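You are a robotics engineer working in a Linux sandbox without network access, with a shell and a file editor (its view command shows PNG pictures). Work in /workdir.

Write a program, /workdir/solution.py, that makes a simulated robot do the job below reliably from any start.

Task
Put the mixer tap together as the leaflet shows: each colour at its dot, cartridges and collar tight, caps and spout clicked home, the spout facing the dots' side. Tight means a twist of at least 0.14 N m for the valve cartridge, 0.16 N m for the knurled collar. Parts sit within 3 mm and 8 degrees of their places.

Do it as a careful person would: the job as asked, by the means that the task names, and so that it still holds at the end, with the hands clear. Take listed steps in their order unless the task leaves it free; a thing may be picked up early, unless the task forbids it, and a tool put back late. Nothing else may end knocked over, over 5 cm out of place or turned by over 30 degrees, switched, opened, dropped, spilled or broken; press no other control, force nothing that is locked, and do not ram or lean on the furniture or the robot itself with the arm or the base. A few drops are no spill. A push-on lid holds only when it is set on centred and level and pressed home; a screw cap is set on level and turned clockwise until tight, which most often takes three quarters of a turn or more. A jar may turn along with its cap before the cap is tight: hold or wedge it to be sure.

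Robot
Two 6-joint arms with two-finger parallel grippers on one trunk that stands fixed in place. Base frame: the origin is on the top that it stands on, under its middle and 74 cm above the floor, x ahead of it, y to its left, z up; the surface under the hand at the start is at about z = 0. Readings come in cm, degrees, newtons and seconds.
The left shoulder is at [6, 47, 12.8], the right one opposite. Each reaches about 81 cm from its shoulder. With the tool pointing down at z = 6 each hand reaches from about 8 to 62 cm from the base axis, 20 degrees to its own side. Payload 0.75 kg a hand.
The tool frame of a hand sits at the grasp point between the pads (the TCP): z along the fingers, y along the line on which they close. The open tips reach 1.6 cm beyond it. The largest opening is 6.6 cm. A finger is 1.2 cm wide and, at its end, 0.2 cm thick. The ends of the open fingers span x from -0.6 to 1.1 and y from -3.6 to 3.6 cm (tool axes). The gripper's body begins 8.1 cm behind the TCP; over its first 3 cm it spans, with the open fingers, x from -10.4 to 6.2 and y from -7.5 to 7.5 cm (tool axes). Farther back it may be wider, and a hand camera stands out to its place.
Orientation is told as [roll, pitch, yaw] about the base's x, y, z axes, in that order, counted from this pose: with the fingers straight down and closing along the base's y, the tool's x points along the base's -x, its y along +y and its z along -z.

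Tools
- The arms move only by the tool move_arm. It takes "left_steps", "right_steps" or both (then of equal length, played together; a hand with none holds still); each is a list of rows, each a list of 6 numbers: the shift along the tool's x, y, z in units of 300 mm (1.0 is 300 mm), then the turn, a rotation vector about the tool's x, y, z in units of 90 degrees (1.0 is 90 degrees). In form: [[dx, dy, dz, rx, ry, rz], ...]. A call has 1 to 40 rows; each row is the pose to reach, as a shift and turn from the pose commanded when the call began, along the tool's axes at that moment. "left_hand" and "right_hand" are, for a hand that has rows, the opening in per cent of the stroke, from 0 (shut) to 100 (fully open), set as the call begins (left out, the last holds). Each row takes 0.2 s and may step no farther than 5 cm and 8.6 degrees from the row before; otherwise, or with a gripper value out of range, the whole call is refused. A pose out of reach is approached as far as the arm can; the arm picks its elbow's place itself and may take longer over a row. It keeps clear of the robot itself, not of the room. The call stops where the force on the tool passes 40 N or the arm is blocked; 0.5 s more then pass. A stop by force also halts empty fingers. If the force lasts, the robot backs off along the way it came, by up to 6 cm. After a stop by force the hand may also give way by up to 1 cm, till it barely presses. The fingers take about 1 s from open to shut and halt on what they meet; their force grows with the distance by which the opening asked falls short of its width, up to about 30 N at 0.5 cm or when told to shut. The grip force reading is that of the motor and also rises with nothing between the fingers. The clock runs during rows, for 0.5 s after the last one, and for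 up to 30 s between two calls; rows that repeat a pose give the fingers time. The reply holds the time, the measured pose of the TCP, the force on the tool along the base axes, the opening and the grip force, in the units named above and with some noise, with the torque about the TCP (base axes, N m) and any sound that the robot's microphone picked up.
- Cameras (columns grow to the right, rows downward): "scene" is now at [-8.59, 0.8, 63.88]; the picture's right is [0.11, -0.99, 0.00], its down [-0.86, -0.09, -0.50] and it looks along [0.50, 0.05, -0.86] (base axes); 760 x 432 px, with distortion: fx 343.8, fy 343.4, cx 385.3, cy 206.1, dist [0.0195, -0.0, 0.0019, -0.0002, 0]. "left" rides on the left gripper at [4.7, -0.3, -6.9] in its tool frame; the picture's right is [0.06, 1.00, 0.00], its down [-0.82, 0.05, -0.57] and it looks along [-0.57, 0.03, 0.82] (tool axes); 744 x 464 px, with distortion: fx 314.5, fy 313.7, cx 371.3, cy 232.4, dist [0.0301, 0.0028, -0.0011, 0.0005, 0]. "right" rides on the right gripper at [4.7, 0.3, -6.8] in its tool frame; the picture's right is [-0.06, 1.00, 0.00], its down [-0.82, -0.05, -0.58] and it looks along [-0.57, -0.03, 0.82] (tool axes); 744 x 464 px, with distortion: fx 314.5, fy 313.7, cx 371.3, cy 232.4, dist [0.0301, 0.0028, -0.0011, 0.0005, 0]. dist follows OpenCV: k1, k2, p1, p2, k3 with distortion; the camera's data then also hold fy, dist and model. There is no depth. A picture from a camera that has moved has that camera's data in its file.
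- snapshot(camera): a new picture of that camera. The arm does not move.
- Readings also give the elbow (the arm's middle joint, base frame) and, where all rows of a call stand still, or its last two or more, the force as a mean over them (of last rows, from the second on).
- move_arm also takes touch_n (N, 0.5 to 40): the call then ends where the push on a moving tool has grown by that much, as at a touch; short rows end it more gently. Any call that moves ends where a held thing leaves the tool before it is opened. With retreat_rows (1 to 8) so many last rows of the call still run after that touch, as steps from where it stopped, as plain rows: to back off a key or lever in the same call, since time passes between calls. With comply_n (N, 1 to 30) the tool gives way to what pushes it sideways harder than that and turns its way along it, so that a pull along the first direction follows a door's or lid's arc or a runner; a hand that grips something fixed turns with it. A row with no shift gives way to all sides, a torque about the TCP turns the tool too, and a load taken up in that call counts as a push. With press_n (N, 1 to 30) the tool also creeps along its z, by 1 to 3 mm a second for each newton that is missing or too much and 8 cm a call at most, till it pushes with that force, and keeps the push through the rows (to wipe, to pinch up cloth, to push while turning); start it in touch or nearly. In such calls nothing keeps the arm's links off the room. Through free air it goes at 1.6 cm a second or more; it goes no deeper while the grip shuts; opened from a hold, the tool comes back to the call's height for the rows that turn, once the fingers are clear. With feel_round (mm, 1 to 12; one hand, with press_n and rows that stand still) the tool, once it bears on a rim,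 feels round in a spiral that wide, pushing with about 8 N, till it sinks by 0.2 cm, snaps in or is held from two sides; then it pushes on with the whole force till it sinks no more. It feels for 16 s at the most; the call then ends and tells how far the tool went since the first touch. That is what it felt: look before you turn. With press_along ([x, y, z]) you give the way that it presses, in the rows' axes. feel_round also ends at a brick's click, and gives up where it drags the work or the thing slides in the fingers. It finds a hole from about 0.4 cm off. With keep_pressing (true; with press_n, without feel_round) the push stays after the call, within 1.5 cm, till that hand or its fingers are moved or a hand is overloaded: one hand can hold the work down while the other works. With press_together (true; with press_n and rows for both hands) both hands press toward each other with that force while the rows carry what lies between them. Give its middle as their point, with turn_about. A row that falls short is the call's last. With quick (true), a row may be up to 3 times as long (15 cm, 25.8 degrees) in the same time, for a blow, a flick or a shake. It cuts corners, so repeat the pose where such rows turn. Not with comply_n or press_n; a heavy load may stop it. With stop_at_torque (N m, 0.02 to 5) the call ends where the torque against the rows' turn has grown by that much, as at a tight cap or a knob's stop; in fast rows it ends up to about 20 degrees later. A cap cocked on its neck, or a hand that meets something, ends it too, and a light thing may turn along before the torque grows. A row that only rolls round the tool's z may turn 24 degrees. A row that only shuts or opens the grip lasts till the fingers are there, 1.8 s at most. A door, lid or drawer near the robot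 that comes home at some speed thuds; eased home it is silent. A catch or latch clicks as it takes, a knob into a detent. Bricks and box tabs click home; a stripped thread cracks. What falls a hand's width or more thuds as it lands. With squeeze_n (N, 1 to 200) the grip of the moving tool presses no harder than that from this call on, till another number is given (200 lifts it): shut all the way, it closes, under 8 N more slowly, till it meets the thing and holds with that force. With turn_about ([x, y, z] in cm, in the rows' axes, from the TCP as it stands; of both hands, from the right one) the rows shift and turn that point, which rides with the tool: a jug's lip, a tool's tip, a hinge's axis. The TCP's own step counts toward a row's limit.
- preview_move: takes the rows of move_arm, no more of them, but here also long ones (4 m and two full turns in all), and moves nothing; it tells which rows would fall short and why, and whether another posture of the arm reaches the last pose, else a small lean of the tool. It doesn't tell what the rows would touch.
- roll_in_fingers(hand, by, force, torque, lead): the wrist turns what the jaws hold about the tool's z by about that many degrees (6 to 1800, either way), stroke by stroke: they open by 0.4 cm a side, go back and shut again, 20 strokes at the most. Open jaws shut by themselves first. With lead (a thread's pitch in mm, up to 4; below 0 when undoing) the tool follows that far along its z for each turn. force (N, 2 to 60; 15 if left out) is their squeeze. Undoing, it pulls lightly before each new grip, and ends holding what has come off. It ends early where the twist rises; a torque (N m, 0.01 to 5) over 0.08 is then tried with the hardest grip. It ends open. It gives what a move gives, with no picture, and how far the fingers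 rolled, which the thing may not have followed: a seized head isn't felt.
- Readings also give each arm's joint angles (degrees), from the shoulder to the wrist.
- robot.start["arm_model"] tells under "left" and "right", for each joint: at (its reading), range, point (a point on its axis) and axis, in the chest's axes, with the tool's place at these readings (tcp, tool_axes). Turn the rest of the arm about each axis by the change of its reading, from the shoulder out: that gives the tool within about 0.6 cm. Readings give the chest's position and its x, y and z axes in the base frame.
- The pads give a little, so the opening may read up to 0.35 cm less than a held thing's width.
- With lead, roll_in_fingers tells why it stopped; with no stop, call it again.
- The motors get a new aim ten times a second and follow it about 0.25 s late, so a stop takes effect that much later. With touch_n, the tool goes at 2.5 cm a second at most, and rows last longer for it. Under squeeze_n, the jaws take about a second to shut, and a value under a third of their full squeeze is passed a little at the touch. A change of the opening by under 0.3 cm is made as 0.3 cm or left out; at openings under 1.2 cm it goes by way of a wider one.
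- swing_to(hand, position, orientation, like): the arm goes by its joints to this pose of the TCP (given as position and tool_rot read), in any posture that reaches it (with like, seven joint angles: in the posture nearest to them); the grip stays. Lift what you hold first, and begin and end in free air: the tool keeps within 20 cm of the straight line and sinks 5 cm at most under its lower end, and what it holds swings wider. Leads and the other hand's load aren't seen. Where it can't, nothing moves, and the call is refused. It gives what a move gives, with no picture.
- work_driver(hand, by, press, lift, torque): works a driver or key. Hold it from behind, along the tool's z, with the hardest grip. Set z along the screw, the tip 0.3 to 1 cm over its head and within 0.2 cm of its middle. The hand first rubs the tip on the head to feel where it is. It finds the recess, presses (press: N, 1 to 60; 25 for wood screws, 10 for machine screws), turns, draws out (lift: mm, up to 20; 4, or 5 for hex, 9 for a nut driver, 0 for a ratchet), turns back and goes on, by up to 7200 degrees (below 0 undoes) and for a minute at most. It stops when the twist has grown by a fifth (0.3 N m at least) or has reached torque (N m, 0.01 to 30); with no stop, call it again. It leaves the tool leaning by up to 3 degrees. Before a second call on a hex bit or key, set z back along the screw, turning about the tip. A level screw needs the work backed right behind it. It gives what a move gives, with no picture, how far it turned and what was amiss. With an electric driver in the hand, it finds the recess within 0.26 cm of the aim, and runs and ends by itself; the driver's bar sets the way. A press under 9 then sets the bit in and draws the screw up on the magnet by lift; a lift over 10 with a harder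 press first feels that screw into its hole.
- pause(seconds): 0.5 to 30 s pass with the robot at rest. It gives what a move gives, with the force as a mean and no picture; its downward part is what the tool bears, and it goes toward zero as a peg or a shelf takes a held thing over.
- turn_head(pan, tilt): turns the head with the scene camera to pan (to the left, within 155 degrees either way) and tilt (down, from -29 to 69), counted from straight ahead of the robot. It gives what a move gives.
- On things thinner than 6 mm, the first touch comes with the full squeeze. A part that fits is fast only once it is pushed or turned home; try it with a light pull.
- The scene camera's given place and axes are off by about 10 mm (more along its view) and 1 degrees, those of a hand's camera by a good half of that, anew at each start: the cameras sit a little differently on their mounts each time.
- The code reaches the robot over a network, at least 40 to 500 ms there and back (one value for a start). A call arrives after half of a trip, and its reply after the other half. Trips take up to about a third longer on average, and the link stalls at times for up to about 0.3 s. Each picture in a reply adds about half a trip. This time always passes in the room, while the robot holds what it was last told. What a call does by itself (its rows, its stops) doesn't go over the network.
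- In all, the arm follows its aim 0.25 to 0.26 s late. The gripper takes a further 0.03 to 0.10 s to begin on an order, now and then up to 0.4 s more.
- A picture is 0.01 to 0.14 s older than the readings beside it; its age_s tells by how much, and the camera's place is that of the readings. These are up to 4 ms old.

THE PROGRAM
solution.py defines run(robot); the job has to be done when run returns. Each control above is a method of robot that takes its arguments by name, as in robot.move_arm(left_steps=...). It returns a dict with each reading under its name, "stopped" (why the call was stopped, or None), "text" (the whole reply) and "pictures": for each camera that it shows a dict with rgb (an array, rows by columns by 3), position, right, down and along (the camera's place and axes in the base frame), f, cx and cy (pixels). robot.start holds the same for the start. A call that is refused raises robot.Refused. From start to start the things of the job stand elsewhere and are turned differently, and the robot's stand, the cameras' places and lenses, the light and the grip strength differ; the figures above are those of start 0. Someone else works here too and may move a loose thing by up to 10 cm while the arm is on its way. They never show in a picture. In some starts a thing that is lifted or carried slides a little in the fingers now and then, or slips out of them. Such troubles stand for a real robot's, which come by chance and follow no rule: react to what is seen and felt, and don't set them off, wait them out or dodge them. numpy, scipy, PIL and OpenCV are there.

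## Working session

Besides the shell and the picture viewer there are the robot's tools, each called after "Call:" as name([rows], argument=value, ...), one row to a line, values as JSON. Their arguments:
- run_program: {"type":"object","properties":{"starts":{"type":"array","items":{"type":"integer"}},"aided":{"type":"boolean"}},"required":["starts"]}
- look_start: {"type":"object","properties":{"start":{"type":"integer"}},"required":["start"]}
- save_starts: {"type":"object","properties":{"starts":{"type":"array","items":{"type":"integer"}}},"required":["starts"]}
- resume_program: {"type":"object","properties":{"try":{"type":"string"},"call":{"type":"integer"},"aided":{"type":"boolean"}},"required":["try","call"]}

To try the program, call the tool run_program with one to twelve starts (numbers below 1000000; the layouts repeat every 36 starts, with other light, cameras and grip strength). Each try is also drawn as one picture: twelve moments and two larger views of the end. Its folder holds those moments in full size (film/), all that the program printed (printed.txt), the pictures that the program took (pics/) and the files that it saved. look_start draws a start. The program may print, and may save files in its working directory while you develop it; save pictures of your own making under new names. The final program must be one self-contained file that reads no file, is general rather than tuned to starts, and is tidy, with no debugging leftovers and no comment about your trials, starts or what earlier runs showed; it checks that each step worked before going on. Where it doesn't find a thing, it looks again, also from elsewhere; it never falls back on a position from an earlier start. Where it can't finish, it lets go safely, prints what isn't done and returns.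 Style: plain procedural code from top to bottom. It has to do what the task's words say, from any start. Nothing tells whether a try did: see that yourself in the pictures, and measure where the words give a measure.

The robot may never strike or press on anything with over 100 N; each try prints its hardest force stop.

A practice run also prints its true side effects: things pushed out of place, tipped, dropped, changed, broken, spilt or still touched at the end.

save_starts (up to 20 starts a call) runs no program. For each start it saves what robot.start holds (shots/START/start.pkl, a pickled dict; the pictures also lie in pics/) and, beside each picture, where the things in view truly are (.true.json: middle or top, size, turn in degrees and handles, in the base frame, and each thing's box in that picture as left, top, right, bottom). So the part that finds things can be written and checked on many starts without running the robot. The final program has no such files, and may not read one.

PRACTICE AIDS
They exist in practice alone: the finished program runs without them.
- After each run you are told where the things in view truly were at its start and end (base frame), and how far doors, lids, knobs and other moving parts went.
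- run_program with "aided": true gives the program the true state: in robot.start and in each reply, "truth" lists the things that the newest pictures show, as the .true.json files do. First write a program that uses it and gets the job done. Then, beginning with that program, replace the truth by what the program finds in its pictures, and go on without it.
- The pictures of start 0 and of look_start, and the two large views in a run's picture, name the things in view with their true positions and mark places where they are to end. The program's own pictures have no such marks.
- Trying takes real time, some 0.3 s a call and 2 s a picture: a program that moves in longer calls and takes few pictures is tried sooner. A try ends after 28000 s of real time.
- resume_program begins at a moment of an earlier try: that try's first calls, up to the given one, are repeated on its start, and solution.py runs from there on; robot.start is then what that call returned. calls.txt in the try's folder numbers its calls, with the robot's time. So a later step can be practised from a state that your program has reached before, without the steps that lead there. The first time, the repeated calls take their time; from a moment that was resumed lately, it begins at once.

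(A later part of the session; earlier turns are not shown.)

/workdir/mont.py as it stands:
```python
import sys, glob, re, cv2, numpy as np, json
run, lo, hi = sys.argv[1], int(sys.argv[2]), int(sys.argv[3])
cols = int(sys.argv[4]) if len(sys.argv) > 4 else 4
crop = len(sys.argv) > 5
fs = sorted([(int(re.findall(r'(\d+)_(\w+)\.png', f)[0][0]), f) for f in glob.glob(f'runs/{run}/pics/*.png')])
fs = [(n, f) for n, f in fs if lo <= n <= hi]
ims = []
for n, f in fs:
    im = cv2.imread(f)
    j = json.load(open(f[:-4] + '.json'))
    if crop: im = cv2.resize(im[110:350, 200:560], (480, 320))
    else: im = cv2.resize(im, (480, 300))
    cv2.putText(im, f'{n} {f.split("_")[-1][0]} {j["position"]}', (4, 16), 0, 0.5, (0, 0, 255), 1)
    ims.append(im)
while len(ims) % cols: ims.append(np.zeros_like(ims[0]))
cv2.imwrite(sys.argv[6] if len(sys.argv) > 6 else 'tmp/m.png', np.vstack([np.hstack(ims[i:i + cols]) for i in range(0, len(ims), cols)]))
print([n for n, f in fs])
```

View /workdir/tmp/m157.png

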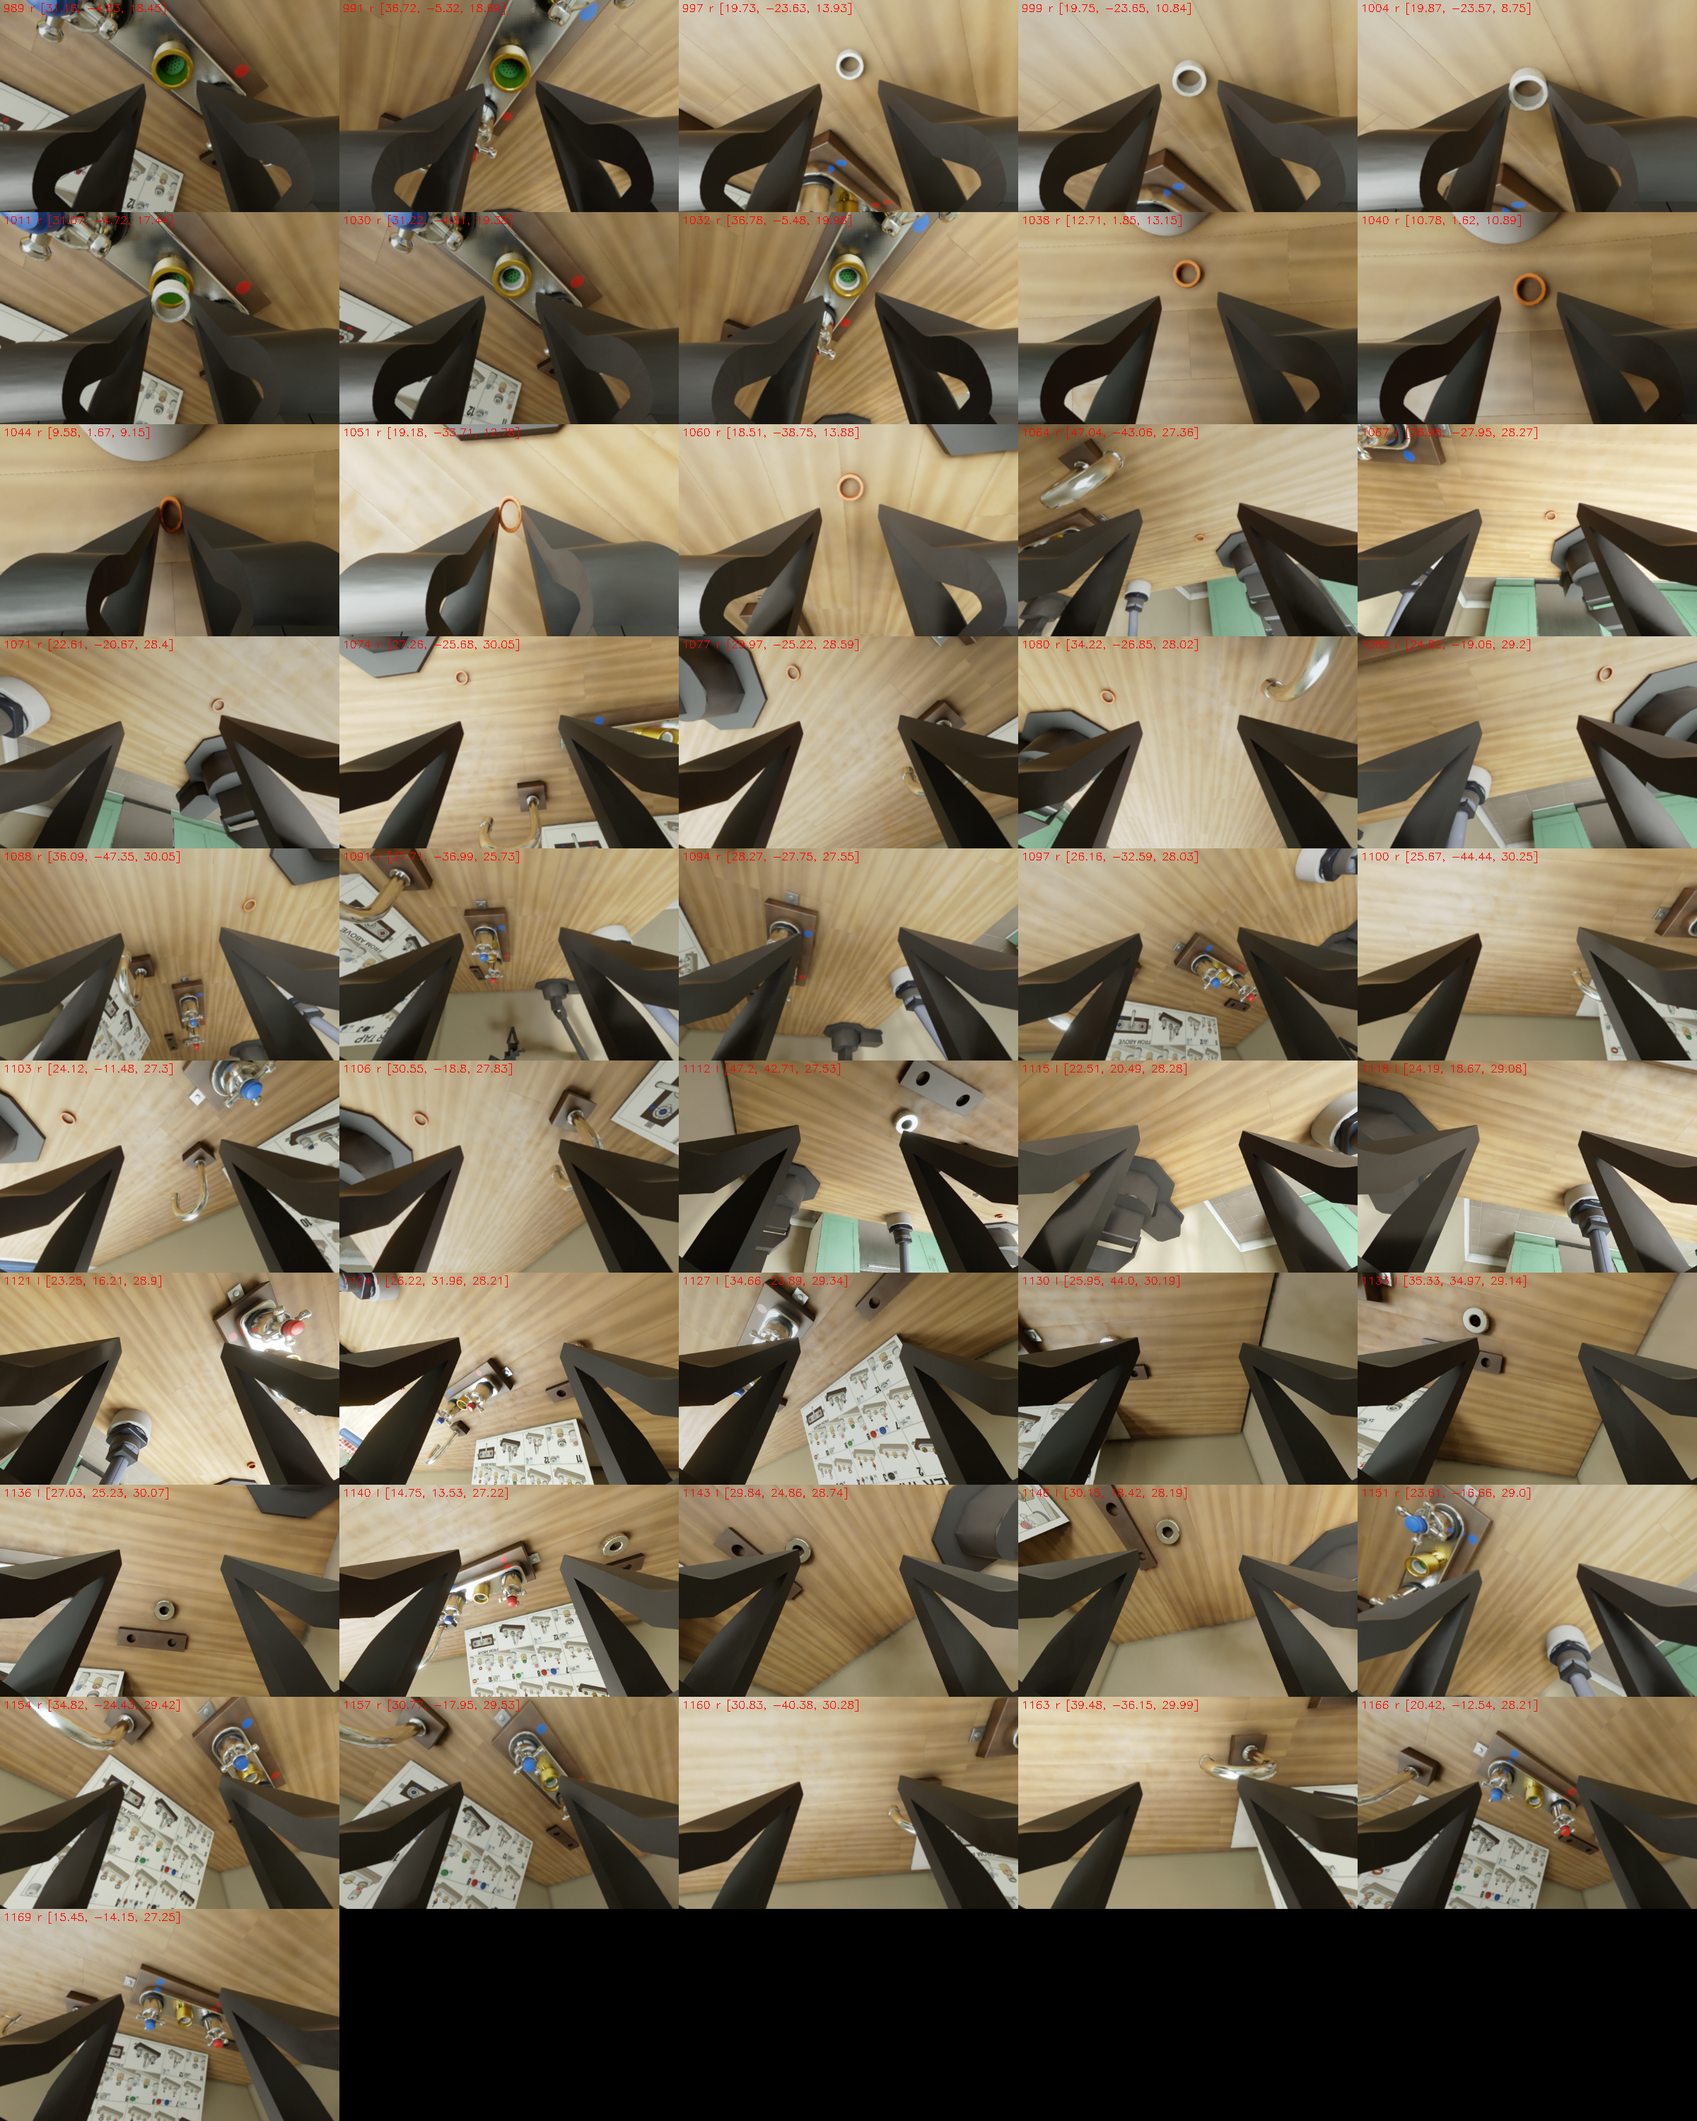

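```bash
cd /workdir && python3 mont.py 072_start158 994 1075 4 crop tmp/m158.png; python3 mont.py 072_start163 958 1010 4; cp tmp/m.png tmp/m163.png; sed -n 935,1015p runs/072_start158/calls.txt | awk '{printf "%s:%s:%s ", $1,$2,substr($4,1,2)}'; echo; sed -n 900,944p runs/072_start163/calls.txt | awk '{printf "%s:%s:%s ", $1,$2,substr($4,1,2)}'; cat src/d_find.py
```

```text
[994, 996, 1002, 1006, 1016, 1018, 1022, 1030, 1064, 1070, 1073]
[958, 982, 987, 990, 993, 996, 999, 1002]
935:1696.1:sn 936:1698.1:mo 937:1699.4:mo 938:1700.8:mo 939:1702.5:mo 940:1704.4:mo 941:1704.5:sn 942:1707.0:mo 943:1707.8:sw 944:1709.8:mo 945:1709.8:sn 946:1712.2:mo 947:1713.9:mo 948:1714.7:mo 949:1715.6:mo 950:1718.6:mo 951:1719.7:mo 952:1720.5:sw 953:1725.4:mo 954:1725.4:sn 955:1728.0:mo 956:1728.0:sn 957:1729.9:mo 958:1731.5:mo 959:1733.3:mo 960:1733.4:sn 961:1736.0:mo 962:1736.7:sw 963:1746.0:mo 964:1750.5:mo 965:1752.7:mo 966:1754.1:mo 967:1755.4:mo 968:1755.5:sn 969:1757.2:mo 970:1764.6:mo 971:1765.9:mo 972:1766.7:mo 973:1767.7:mo 974:1770.1:mo 975:1772.7:mo 976:1774.6:mo 977:1777.6:mo 978:1779.3:mo 979:1781.1:mo 980:1782.5:mo 981:1783.9:mo 982:1785.3:mo 983:1786.6:mo 984:1788.0:mo 985:1796.6:mo 986:1797.9:mo 987:1799.7:mo 988:1801.4:mo 989:1803.2:mo 990:1804.6:mo 991:1813.1:mo 992:1813.9:mo 993:1815.7:mo 994:1817.4:mo 995:1819.2:mo 996:1821.7:mo 997:1822.9:mo 998:1839.7:sw 999:1842.0:mo 1000:1843.1:mo 1001:1843.2:sn 1002:1844.1:sw 1003:1848.0:mo 1004:1848.8:sw 1005:1854.5:mo 1006:1856.0:mo 1007:1856.1:sn 1008:1857.0:sw 1009:1859.1:mo 1010:1859.2:sn 1011:1860.1:sw 1012:1863.8:mo 1013:1863.9:sn 1014:1864.8:sw 1015:1866.7:mo 
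900:1637.7:mo 901:1639.1:mo 902:1639.9:mo 903:1640.8:mo 904:1643.2:mo 905:1645.2:mo 906:1647.2:mo 907:1648.7:mo 908:1649.7:mo 909:1650.7:mo 910:1651.7:mo 911:1652.7:mo 912:1653.6:mo 913:1654.6:mo 914:1655.4:mo 915:1657.6:mo 916:1659.8:mo 917:1660.5:sw 918:1665.0:mo 919:1665.8:sw 920:1670.6:mo 921:1670.7:sn 922:1671.7:sw 923:1673.4:mo 924:1681.2:mo 925:1682.4:mo 926:1682.4:sn 927:1683.4:sw 928:1685.3:mo 929:1685.3:sn 930:1686.3:sw 931:1689.0:mo 932:1689.1:sn 933:1690.0:sw 934:1692.5:mo 935:1692.6:sn 936:1693.6:sw 937:1695.6:mo 938:1695.7:sn 939:1696.7:sw 940:1698.5:mo 941:1698.6:sn 942:1707.9:sw 943:1710.1:mo 944:1710.9:sw 

# ---------------------------------------------------------------- finding the things on the table

CELL = 0.3
TABLE = np.stack(np.meshgrid(np.arange(-6, 70, CELL), np.arange(-56, 70, CELL), [0.0], indexing='ij'), -1)[:, :, 0]
BOARD = np.array([[-5.1, -12, 0], [4.2, 12, 2.4]])
SHEET = np.array([21, 29.7, 0])  # the leaflet's upper corner
RACK = np.array([[-2, -7.5, 0], [2, 7.5, 1.2]])
TYPICAL_LIKENESS = {'strainer': 0.7, 'spout seal': 0.65, 'red cartridge': 0.35, 'blue cartridge': 0.35, 'red cap': 0.6,
                    'blue cap': 0.6, 'base ring': 0.5, 'seat seal': 0.65, 'collar': 0.58, 'handle': 0.42, 'shroud': 0.53,
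                    'bush': 0.65, 'spout': 0.4}
LANDMARKS = ['strainer', 'spout seal', 'red cap', 'blue cap'] + ['seat seal', 'base ring'] * 2
STEADY = ['base ring', 'handle', 'spout']  # these don't come to rest on their side
REVERSIBLE = ['seat seal', 'strainer', 'bush', 'spout seal']
SMALL = REVERSIBLE + ['red cap', 'blue cap']
CUPPED = ['shroud', 'red cap', 'blue cap', 'collar']
WORLD = {}


def blurred(image, cm):
    return cv2.GaussianBlur(image, (0, 0), cm / CELL)


def peaks(evidence, count, apart):
    """The places on the table with the most evidence."""
    evidence, least, spots = evidence.copy(), 0.02 * evidence.max(), []
    while len(spots) < count and evidence.max() > least:
        spots.append(TABLE.reshape(-1, 3)[evidence.argmax()])
        evidence[length(TABLE - spots[-1]) < apart] = 0
    return spots


def patches(image, size):
    return np.maximum(blurred(image, size) - blurred(image, size + 2), 0)


def likely_spots(name, plan, cells, count, thorough):
    """Where the plan view has a patch of edges and of the colours that suit a thing; for chrome, or to be thorough,
    also where it has edges of any colour, or crisp ones."""
    name = 'stand' if name == 'spout' else name
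    size, labels = 0.8 * radius_of(name), {LABEL[s['colour']] for s in SHAPES[name] if s['colour'] in LABEL}
    edges, spots = patches(plan[..., 0], size) * cells, []
    if labels:
        spots += peaks(edges * np.prod([patches(plan[..., label], size) for label in labels], 0), count, 2)
    if thorough or not labels:
        crisp = patches(np.abs(plan[..., 0] - blurred(plan[..., 0], 0.5)), 1.2)
        spots += peaks(edges, 2 * count, 2) + peaks(crisp * cells, count, 2)
    return spots


def yawed(angles):
    return frame(turn(2, np.array(angles, float)))


def height_of(name):
    return SHAPES[name][-1]['T'][2, 3] + SHAPES[name][-1]['height']


def radius_of(name):
    return max(s['radii'][0] for s in SHAPES[name])


def upside_down(name):
    return frame(DOWN, height_of(name) * UP)


def on_its_side(name):
    return yawed(range(0, 180 if name in REVERSIBLE else 360, 15)) @ frame(turn(1, 90), [-height_of(name) / 2, 0, radius_of(name)])


def resting_poses(name, fallen):
    """The ways in which a thing may lie about, each at several turns, with its middle over the origin."""
    if name == 'spout':
        return [yawed(range(0, 360, 10)) @ frame(turn(1, 3), [-0.07, 0, 0])]
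    ways = [yawed({'handle': range(0, 90, 10), 'bosses': range(-90, 90, 6)}.get(name, [0]))]
    if 'cartridge' in name or fallen and name not in STEADY:
        ways.append(on_its_side(name))
    return ways + [[upside_down(name)]] * (fallen and name in CUPPED)


def rated(name, pose, score):
    """A pose with its likeness as a share of the usual one. That is lower for a small part on its side, in its own shade;
    and an upturned cap suits the upright outline as well as its own."""
    allowance = 0.93 if pose[2, 2] < -0.7 else 0.72 if pose[2, 2] < 0.7 and name in SMALL else 1
    return pose, score / (allowance * TYPICAL_LIKENESS.get(name, 1))


def recognise(name, spot, views, reach, fallen=False):
    """The likeliest pose of a thing near a spot, and its rating."""
    shape, near, fits = SHAPES[name], best_views(views, spot, 4), []
    core = [s for s in shape if length(s['T'][:2, 3]) + length(s['T'][:2, 2]) < 0.01]
    if name in ('handle', 'spout'):
        pose, score = fit(core, frame(p=spot), near, sliding(reach), 0.2, rounds=1)
        spot, reach = pose[:3, 3], 0.2
        if score < 0.15:
            return pose, 0
    for rests in resting_poses(name, fallen):
        pose = max((fit(shape, shifted(rest, spot), near, sliding(reach), 0.2, rounds=1) for rest in rests), key=lambda f: f[1])[0]
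        fits.append(rated(name, *fit(shape, pose, near, sliding(0.3, 6 * (len(rests) > 1)), 0.12)))
    return max(fits, key=lambda f: f[1])


def middle_of(name, pose):
    return carry(pose, np.mean([s['T'][:3, 3] + s['T'][:3, 2] * s['height'] / 2 for s in SHAPES[name]], 0)[None])[0]


def sight_landmarks(views, things, reach):
    """Sightings of the things' middles, each measured in one view alone, and their heights."""
    sightings, heights = [], {}
    for thing in things:
        name, pose, landmark, rows = thing['name'], thing['pose'], -1 - len(heights), []
        for view in best_views(views, pose[:3, 3], 10):
            own, score = fit(SHAPES[name], pose, [view], sliding(reach), 0.15)
            seen = (middle_of(name, own) - view['T'][:3, 3]) @ view['T'][:3, :3]
            if score > 0.4:
                rows.append([view['number'], landmark, *(seen[:2] / seen[2])])
        if len(rows) >= 2:
            sightings, heights[landmark] = sightings + rows, middle_of(name, pose)[2]
    return np.array(sightings).reshape(-1, 4), heights


def find_leaflet(points):
    """The leaflet's frame (x along its foot from its middle, y up its face), from the features on it."""
    points = points[points[:, 2] > 1]
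    trios = points[np.random.default_rng(0).integers(len(points), size=(400, 3))]
    normals = np.cross(trios[:, 1] - trios[:, 0], trios[:, 2] - trios[:, 0])
    flat = np.abs(((points - trios[:, :1]) * normals[:, None]).sum(2)) < 0.4 * length(normals)[:, None]
    points = points[flat[flat.sum(1).argmax()]]
    normal = np.linalg.svd(points - points.mean(0))[2][2]
    normal *= np.sign(normal[2])
    foot = np.cross(UP, normal) / length(normal[:2])
    slope = np.cross(normal, foot)
    ends = np.percentile((points - points.mean(0)) @ foot, [1.5, 98.5])
    origin = points.mean(0) + foot * ends.mean() - slope * points[:, 2].mean() / slope[2]
    WORLD['leaflet'] = frame(np.c_[foot, slope, normal], origin)


def centre_leaflet(views):
    """Shift the leaflet's frame along its foot till both side edges lie on steps from white to the browner room."""
    shifts, steps = np.arange(-4, 4, 0.1), 0
    for way in (-1, 1):
        strip = carry(WORLD['leaflet'], np.stack(np.meshgrid(shifts + way * SHEET[0], np.arange(1, 14, 0.5), [0]), -1)[:, :, 0])
        for view in views:
            pixels = project(view, strip)
            colours, seen = np.log(sample(view['rgb'], pixels) + 10.0), sample(prepare(view)['clear'], pixels)
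            paleness = 2 * colours[..., 2] - colours[..., 0]
            steps += way * ((paleness[:, :-6] - paleness[:, 6:]).clip(-0.4, 0.4) * seen[:, :-6] * seen[:, 6:]).sum(0)
    WORLD['leaflet'] = WORLD['leaflet'] @ frame(p=[shifts[steps.argmax() + 3], 0, 0])


def within(T, low, high):
    """The cells of the table within a rectangle that lies along the x axis of T."""
    offset = (TABLE - T[:3, 3]) @ turn(2, heading_of(T))[:, :2]
    return ((offset > low) & (offset < high)).all(-1)


def open_table():
    """The cells of the table where loose things can lie."""
    cells = ~within(WORLD['leaflet'], [1 - SHEET[0], 0], [SHEET[0] - 1, 40]) & (length(TABLE) > 6)
    for hand in SIDE:
        offset = (TABLE - shoulder(hand))[..., :2]
        cells &= (length(offset) > 11.5) & ((offset[..., 0] > 0) | (offset[..., 1] * SIDE[hand] > 8))
    for name, corners in (('tap', BOARD), ('rack', RACK)):
        if name in WORLD:
            cells &= ~within(WORLD[name], *corners[:, :2])
    return cells


def find_tap(views):
    """The tap's frame, with the dots toward -x, and the side of each colour."""
    brass = blurred(plan_view(views, TABLE + 5.5 * UP)[..., LABEL['brass']] * open_table(), 1.2)
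    tap, score = max((recognise('bosses', spot, views, 1.6) for spot in peaks(brass, 7, 4)), key=lambda f: f[1])
    for pose in tap @ yawed([0, 180]):
        dots = carry(pose, np.array([[[-4 + dx, y, 2.4] for dx in (-0.4, 0, 0.4)] for y in (-BOSS_SPACING, BOSS_SPACING)]))
        shares = plan_view(views, dots).mean(1)[:, [LABEL['red'], LABEL['blue']]]
        red = int(shares[1, 0] + shares[0, 1] > shares[0, 0] + shares[1, 1])
        if score > 0.15 and min(shares[red, 0], shares[1 - red, 1]) > 0.15:
            WORLD.update(tap=pose, bosses={'red': (2 * red - 1) * BOSS_SPACING, 'blue': (1 - 2 * red) * BOSS_SPACING, 'middle': 0})
    DEBUG['tap'] = score, shares  # DEBUG


def find_rack(views):
    """The frame of the low rack: where edges best make up all four sides of its outline."""
    edges = plan_view(views, TABLE + RACK[1, 2] * UP)[..., 0]
    edges, half, tries = (edges - blurred(edges, 1)) * open_table(), RACK[1, :2], []
    for yaw in range(-90, 90, 3):
        offset = CELL * np.stack(np.meshgrid(*[np.arange(-28, 29)] * 2, indexing='ij'), -1) @ turn(2, yaw)[:2, :2]
        sides = [(np.abs(offset[..., k] - way * half[k]) < 0.35) & (np.abs(offset[..., 1 - k]) < half[1 - k])
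                 for k in (0, 1) for way in (-1, 1)]
        sides = np.array([cv2.filter2D(edges, -1, side / side.sum()) for side in sides])
        score = sides.min(0) + sides.mean(0)
        tries.append((score.max(), frame(turn(2, yaw), TABLE.reshape(-1, 3)[score.argmax()])))
    DEBUG['rack'] = max(t[0] for t in tries)  # DEBUG
    rough, corners = max(tries, key=lambda t: t[0])[1], RACK[1] * [[1, 1, 1], [1, -1, 1], [-1, -1, 1], [-1, 1, 1]]
    brim = [solid(a, b, 0.02, rims=False) for a, b in zip(corners, np.roll(corners, 1, 0))]
    WORLD['rack'] = fit(brim, rough, best_views(views, rough[:3, 3], 8), sliding(0.6, 5), 0.15)[0]
    DEBUG['rough'] = rough  # DEBUG


def footprint(name, pose):
    """The cells of the table under and round a thing."""
    cells = np.zeros(TABLE.shape[:2], bool)
    for s in moved(SHAPES[name], pose):
        for point in carry(s['T'], np.linspace(0, s['height'], 3)[:, None] * UP):
            cells |= length((TABLE - point)[..., :2]) < s['radii'][0] + 0.3
    return cells


def credit(views, pose, rating, name):
    """How far a find is to be trusted: chance edges more easily suit few views."""
    count = len(best_views(views, middle_of(name, pose) * [1, 1, 0], 4))
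    return rating * count / (count + 1)


def find_things(views, names, area, standards, known=(), count=10, floor=0):
    """Search an area for things of these names: first for those that show clearly, then more thoroughly, and to the
    second standard, for the rest. Among known things, the missing ones may have fallen. Returns the finds."""
    missing, found, plans, tries = list(names), list(known), {}, []
    for thorough, standard in enumerate(standards):
        cells = area & ~np.any([footprint(thing['name'], thing['pose']) for thing in found], 0)
        for name in dict.fromkeys(missing):
            level = floor + (3.2 if name == 'shroud' else 1.1)
            if level not in plans:
                plans[level] = plan_view(views, TABLE + level * UP)
            spots = likely_spots(name, plans[level], cells, count, thorough)
            tries += [(*recognise(name, spot + floor * UP, views, 1.8, bool(known)), name) for spot in spots]
        DEBUG['tries'] = tries  # DEBUG
        for pose, rating, name in sorted(tries, key=lambda t: -credit(views, *t)):
            apart = all(length((middle_of(name, pose) - middle_of(thing['name'], thing['pose']))[:2])
                        > max(radius_of(name), radius_of(thing['name'])) + 0.8 for thing in found)
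            if name in missing and apart and (credit(views, pose, rating, name) / 0.8 if known else rating) > standard:
                found.append({'name': name, 'pose': pose})
                found[-1]['score'] = rating  # DEBUG
                missing.remove(name)
    return found[len(known):]


def find_on_ledges(views, name, known):
    """Search for a small part on the board, apart from the tap's body and the dots, and on the rack."""
    dots = [{'name': name, 'pose': WORLD['tap'] @ frame(p=[-4, y, 0])} for y in (-BOSS_SPACING, BOSS_SPACING)]
    board = within(WORLD['tap'], *BOARD[:, :2]) & ~within(WORLD['tap'], [-3.2, -11], [3.2, 11])
    return (find_things(views, [name], board, [0.9], known + dots, floor=BOARD[1, 2])
            or find_things(views, [name], within(WORLD['rack'], *RACK[:, :2]), [0.9], known, floor=RACK[1, 2]))


def calibrate(views):
    """Work out both arms' errors from the survey: by the fingers, by features, and by parts of known height."""
    for hand in SIDE:
        sight_fingers(hand, [view for view in views if view['hand'] == hand])
    for number, view in enumerate(views):
        view['number'] = number
    features = match_features(views)
    find_leaflet(adjust(views, features, {}))
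    for reach in (2, 0.6):
        sightings, heights = sight_landmarks(views, find_things(views, LANDMARKS, open_table(), [0.45], count=4), reach)
        find_leaflet(adjust(views, np.r_[features, sightings], heights))
    centre_leaflet(views)
```

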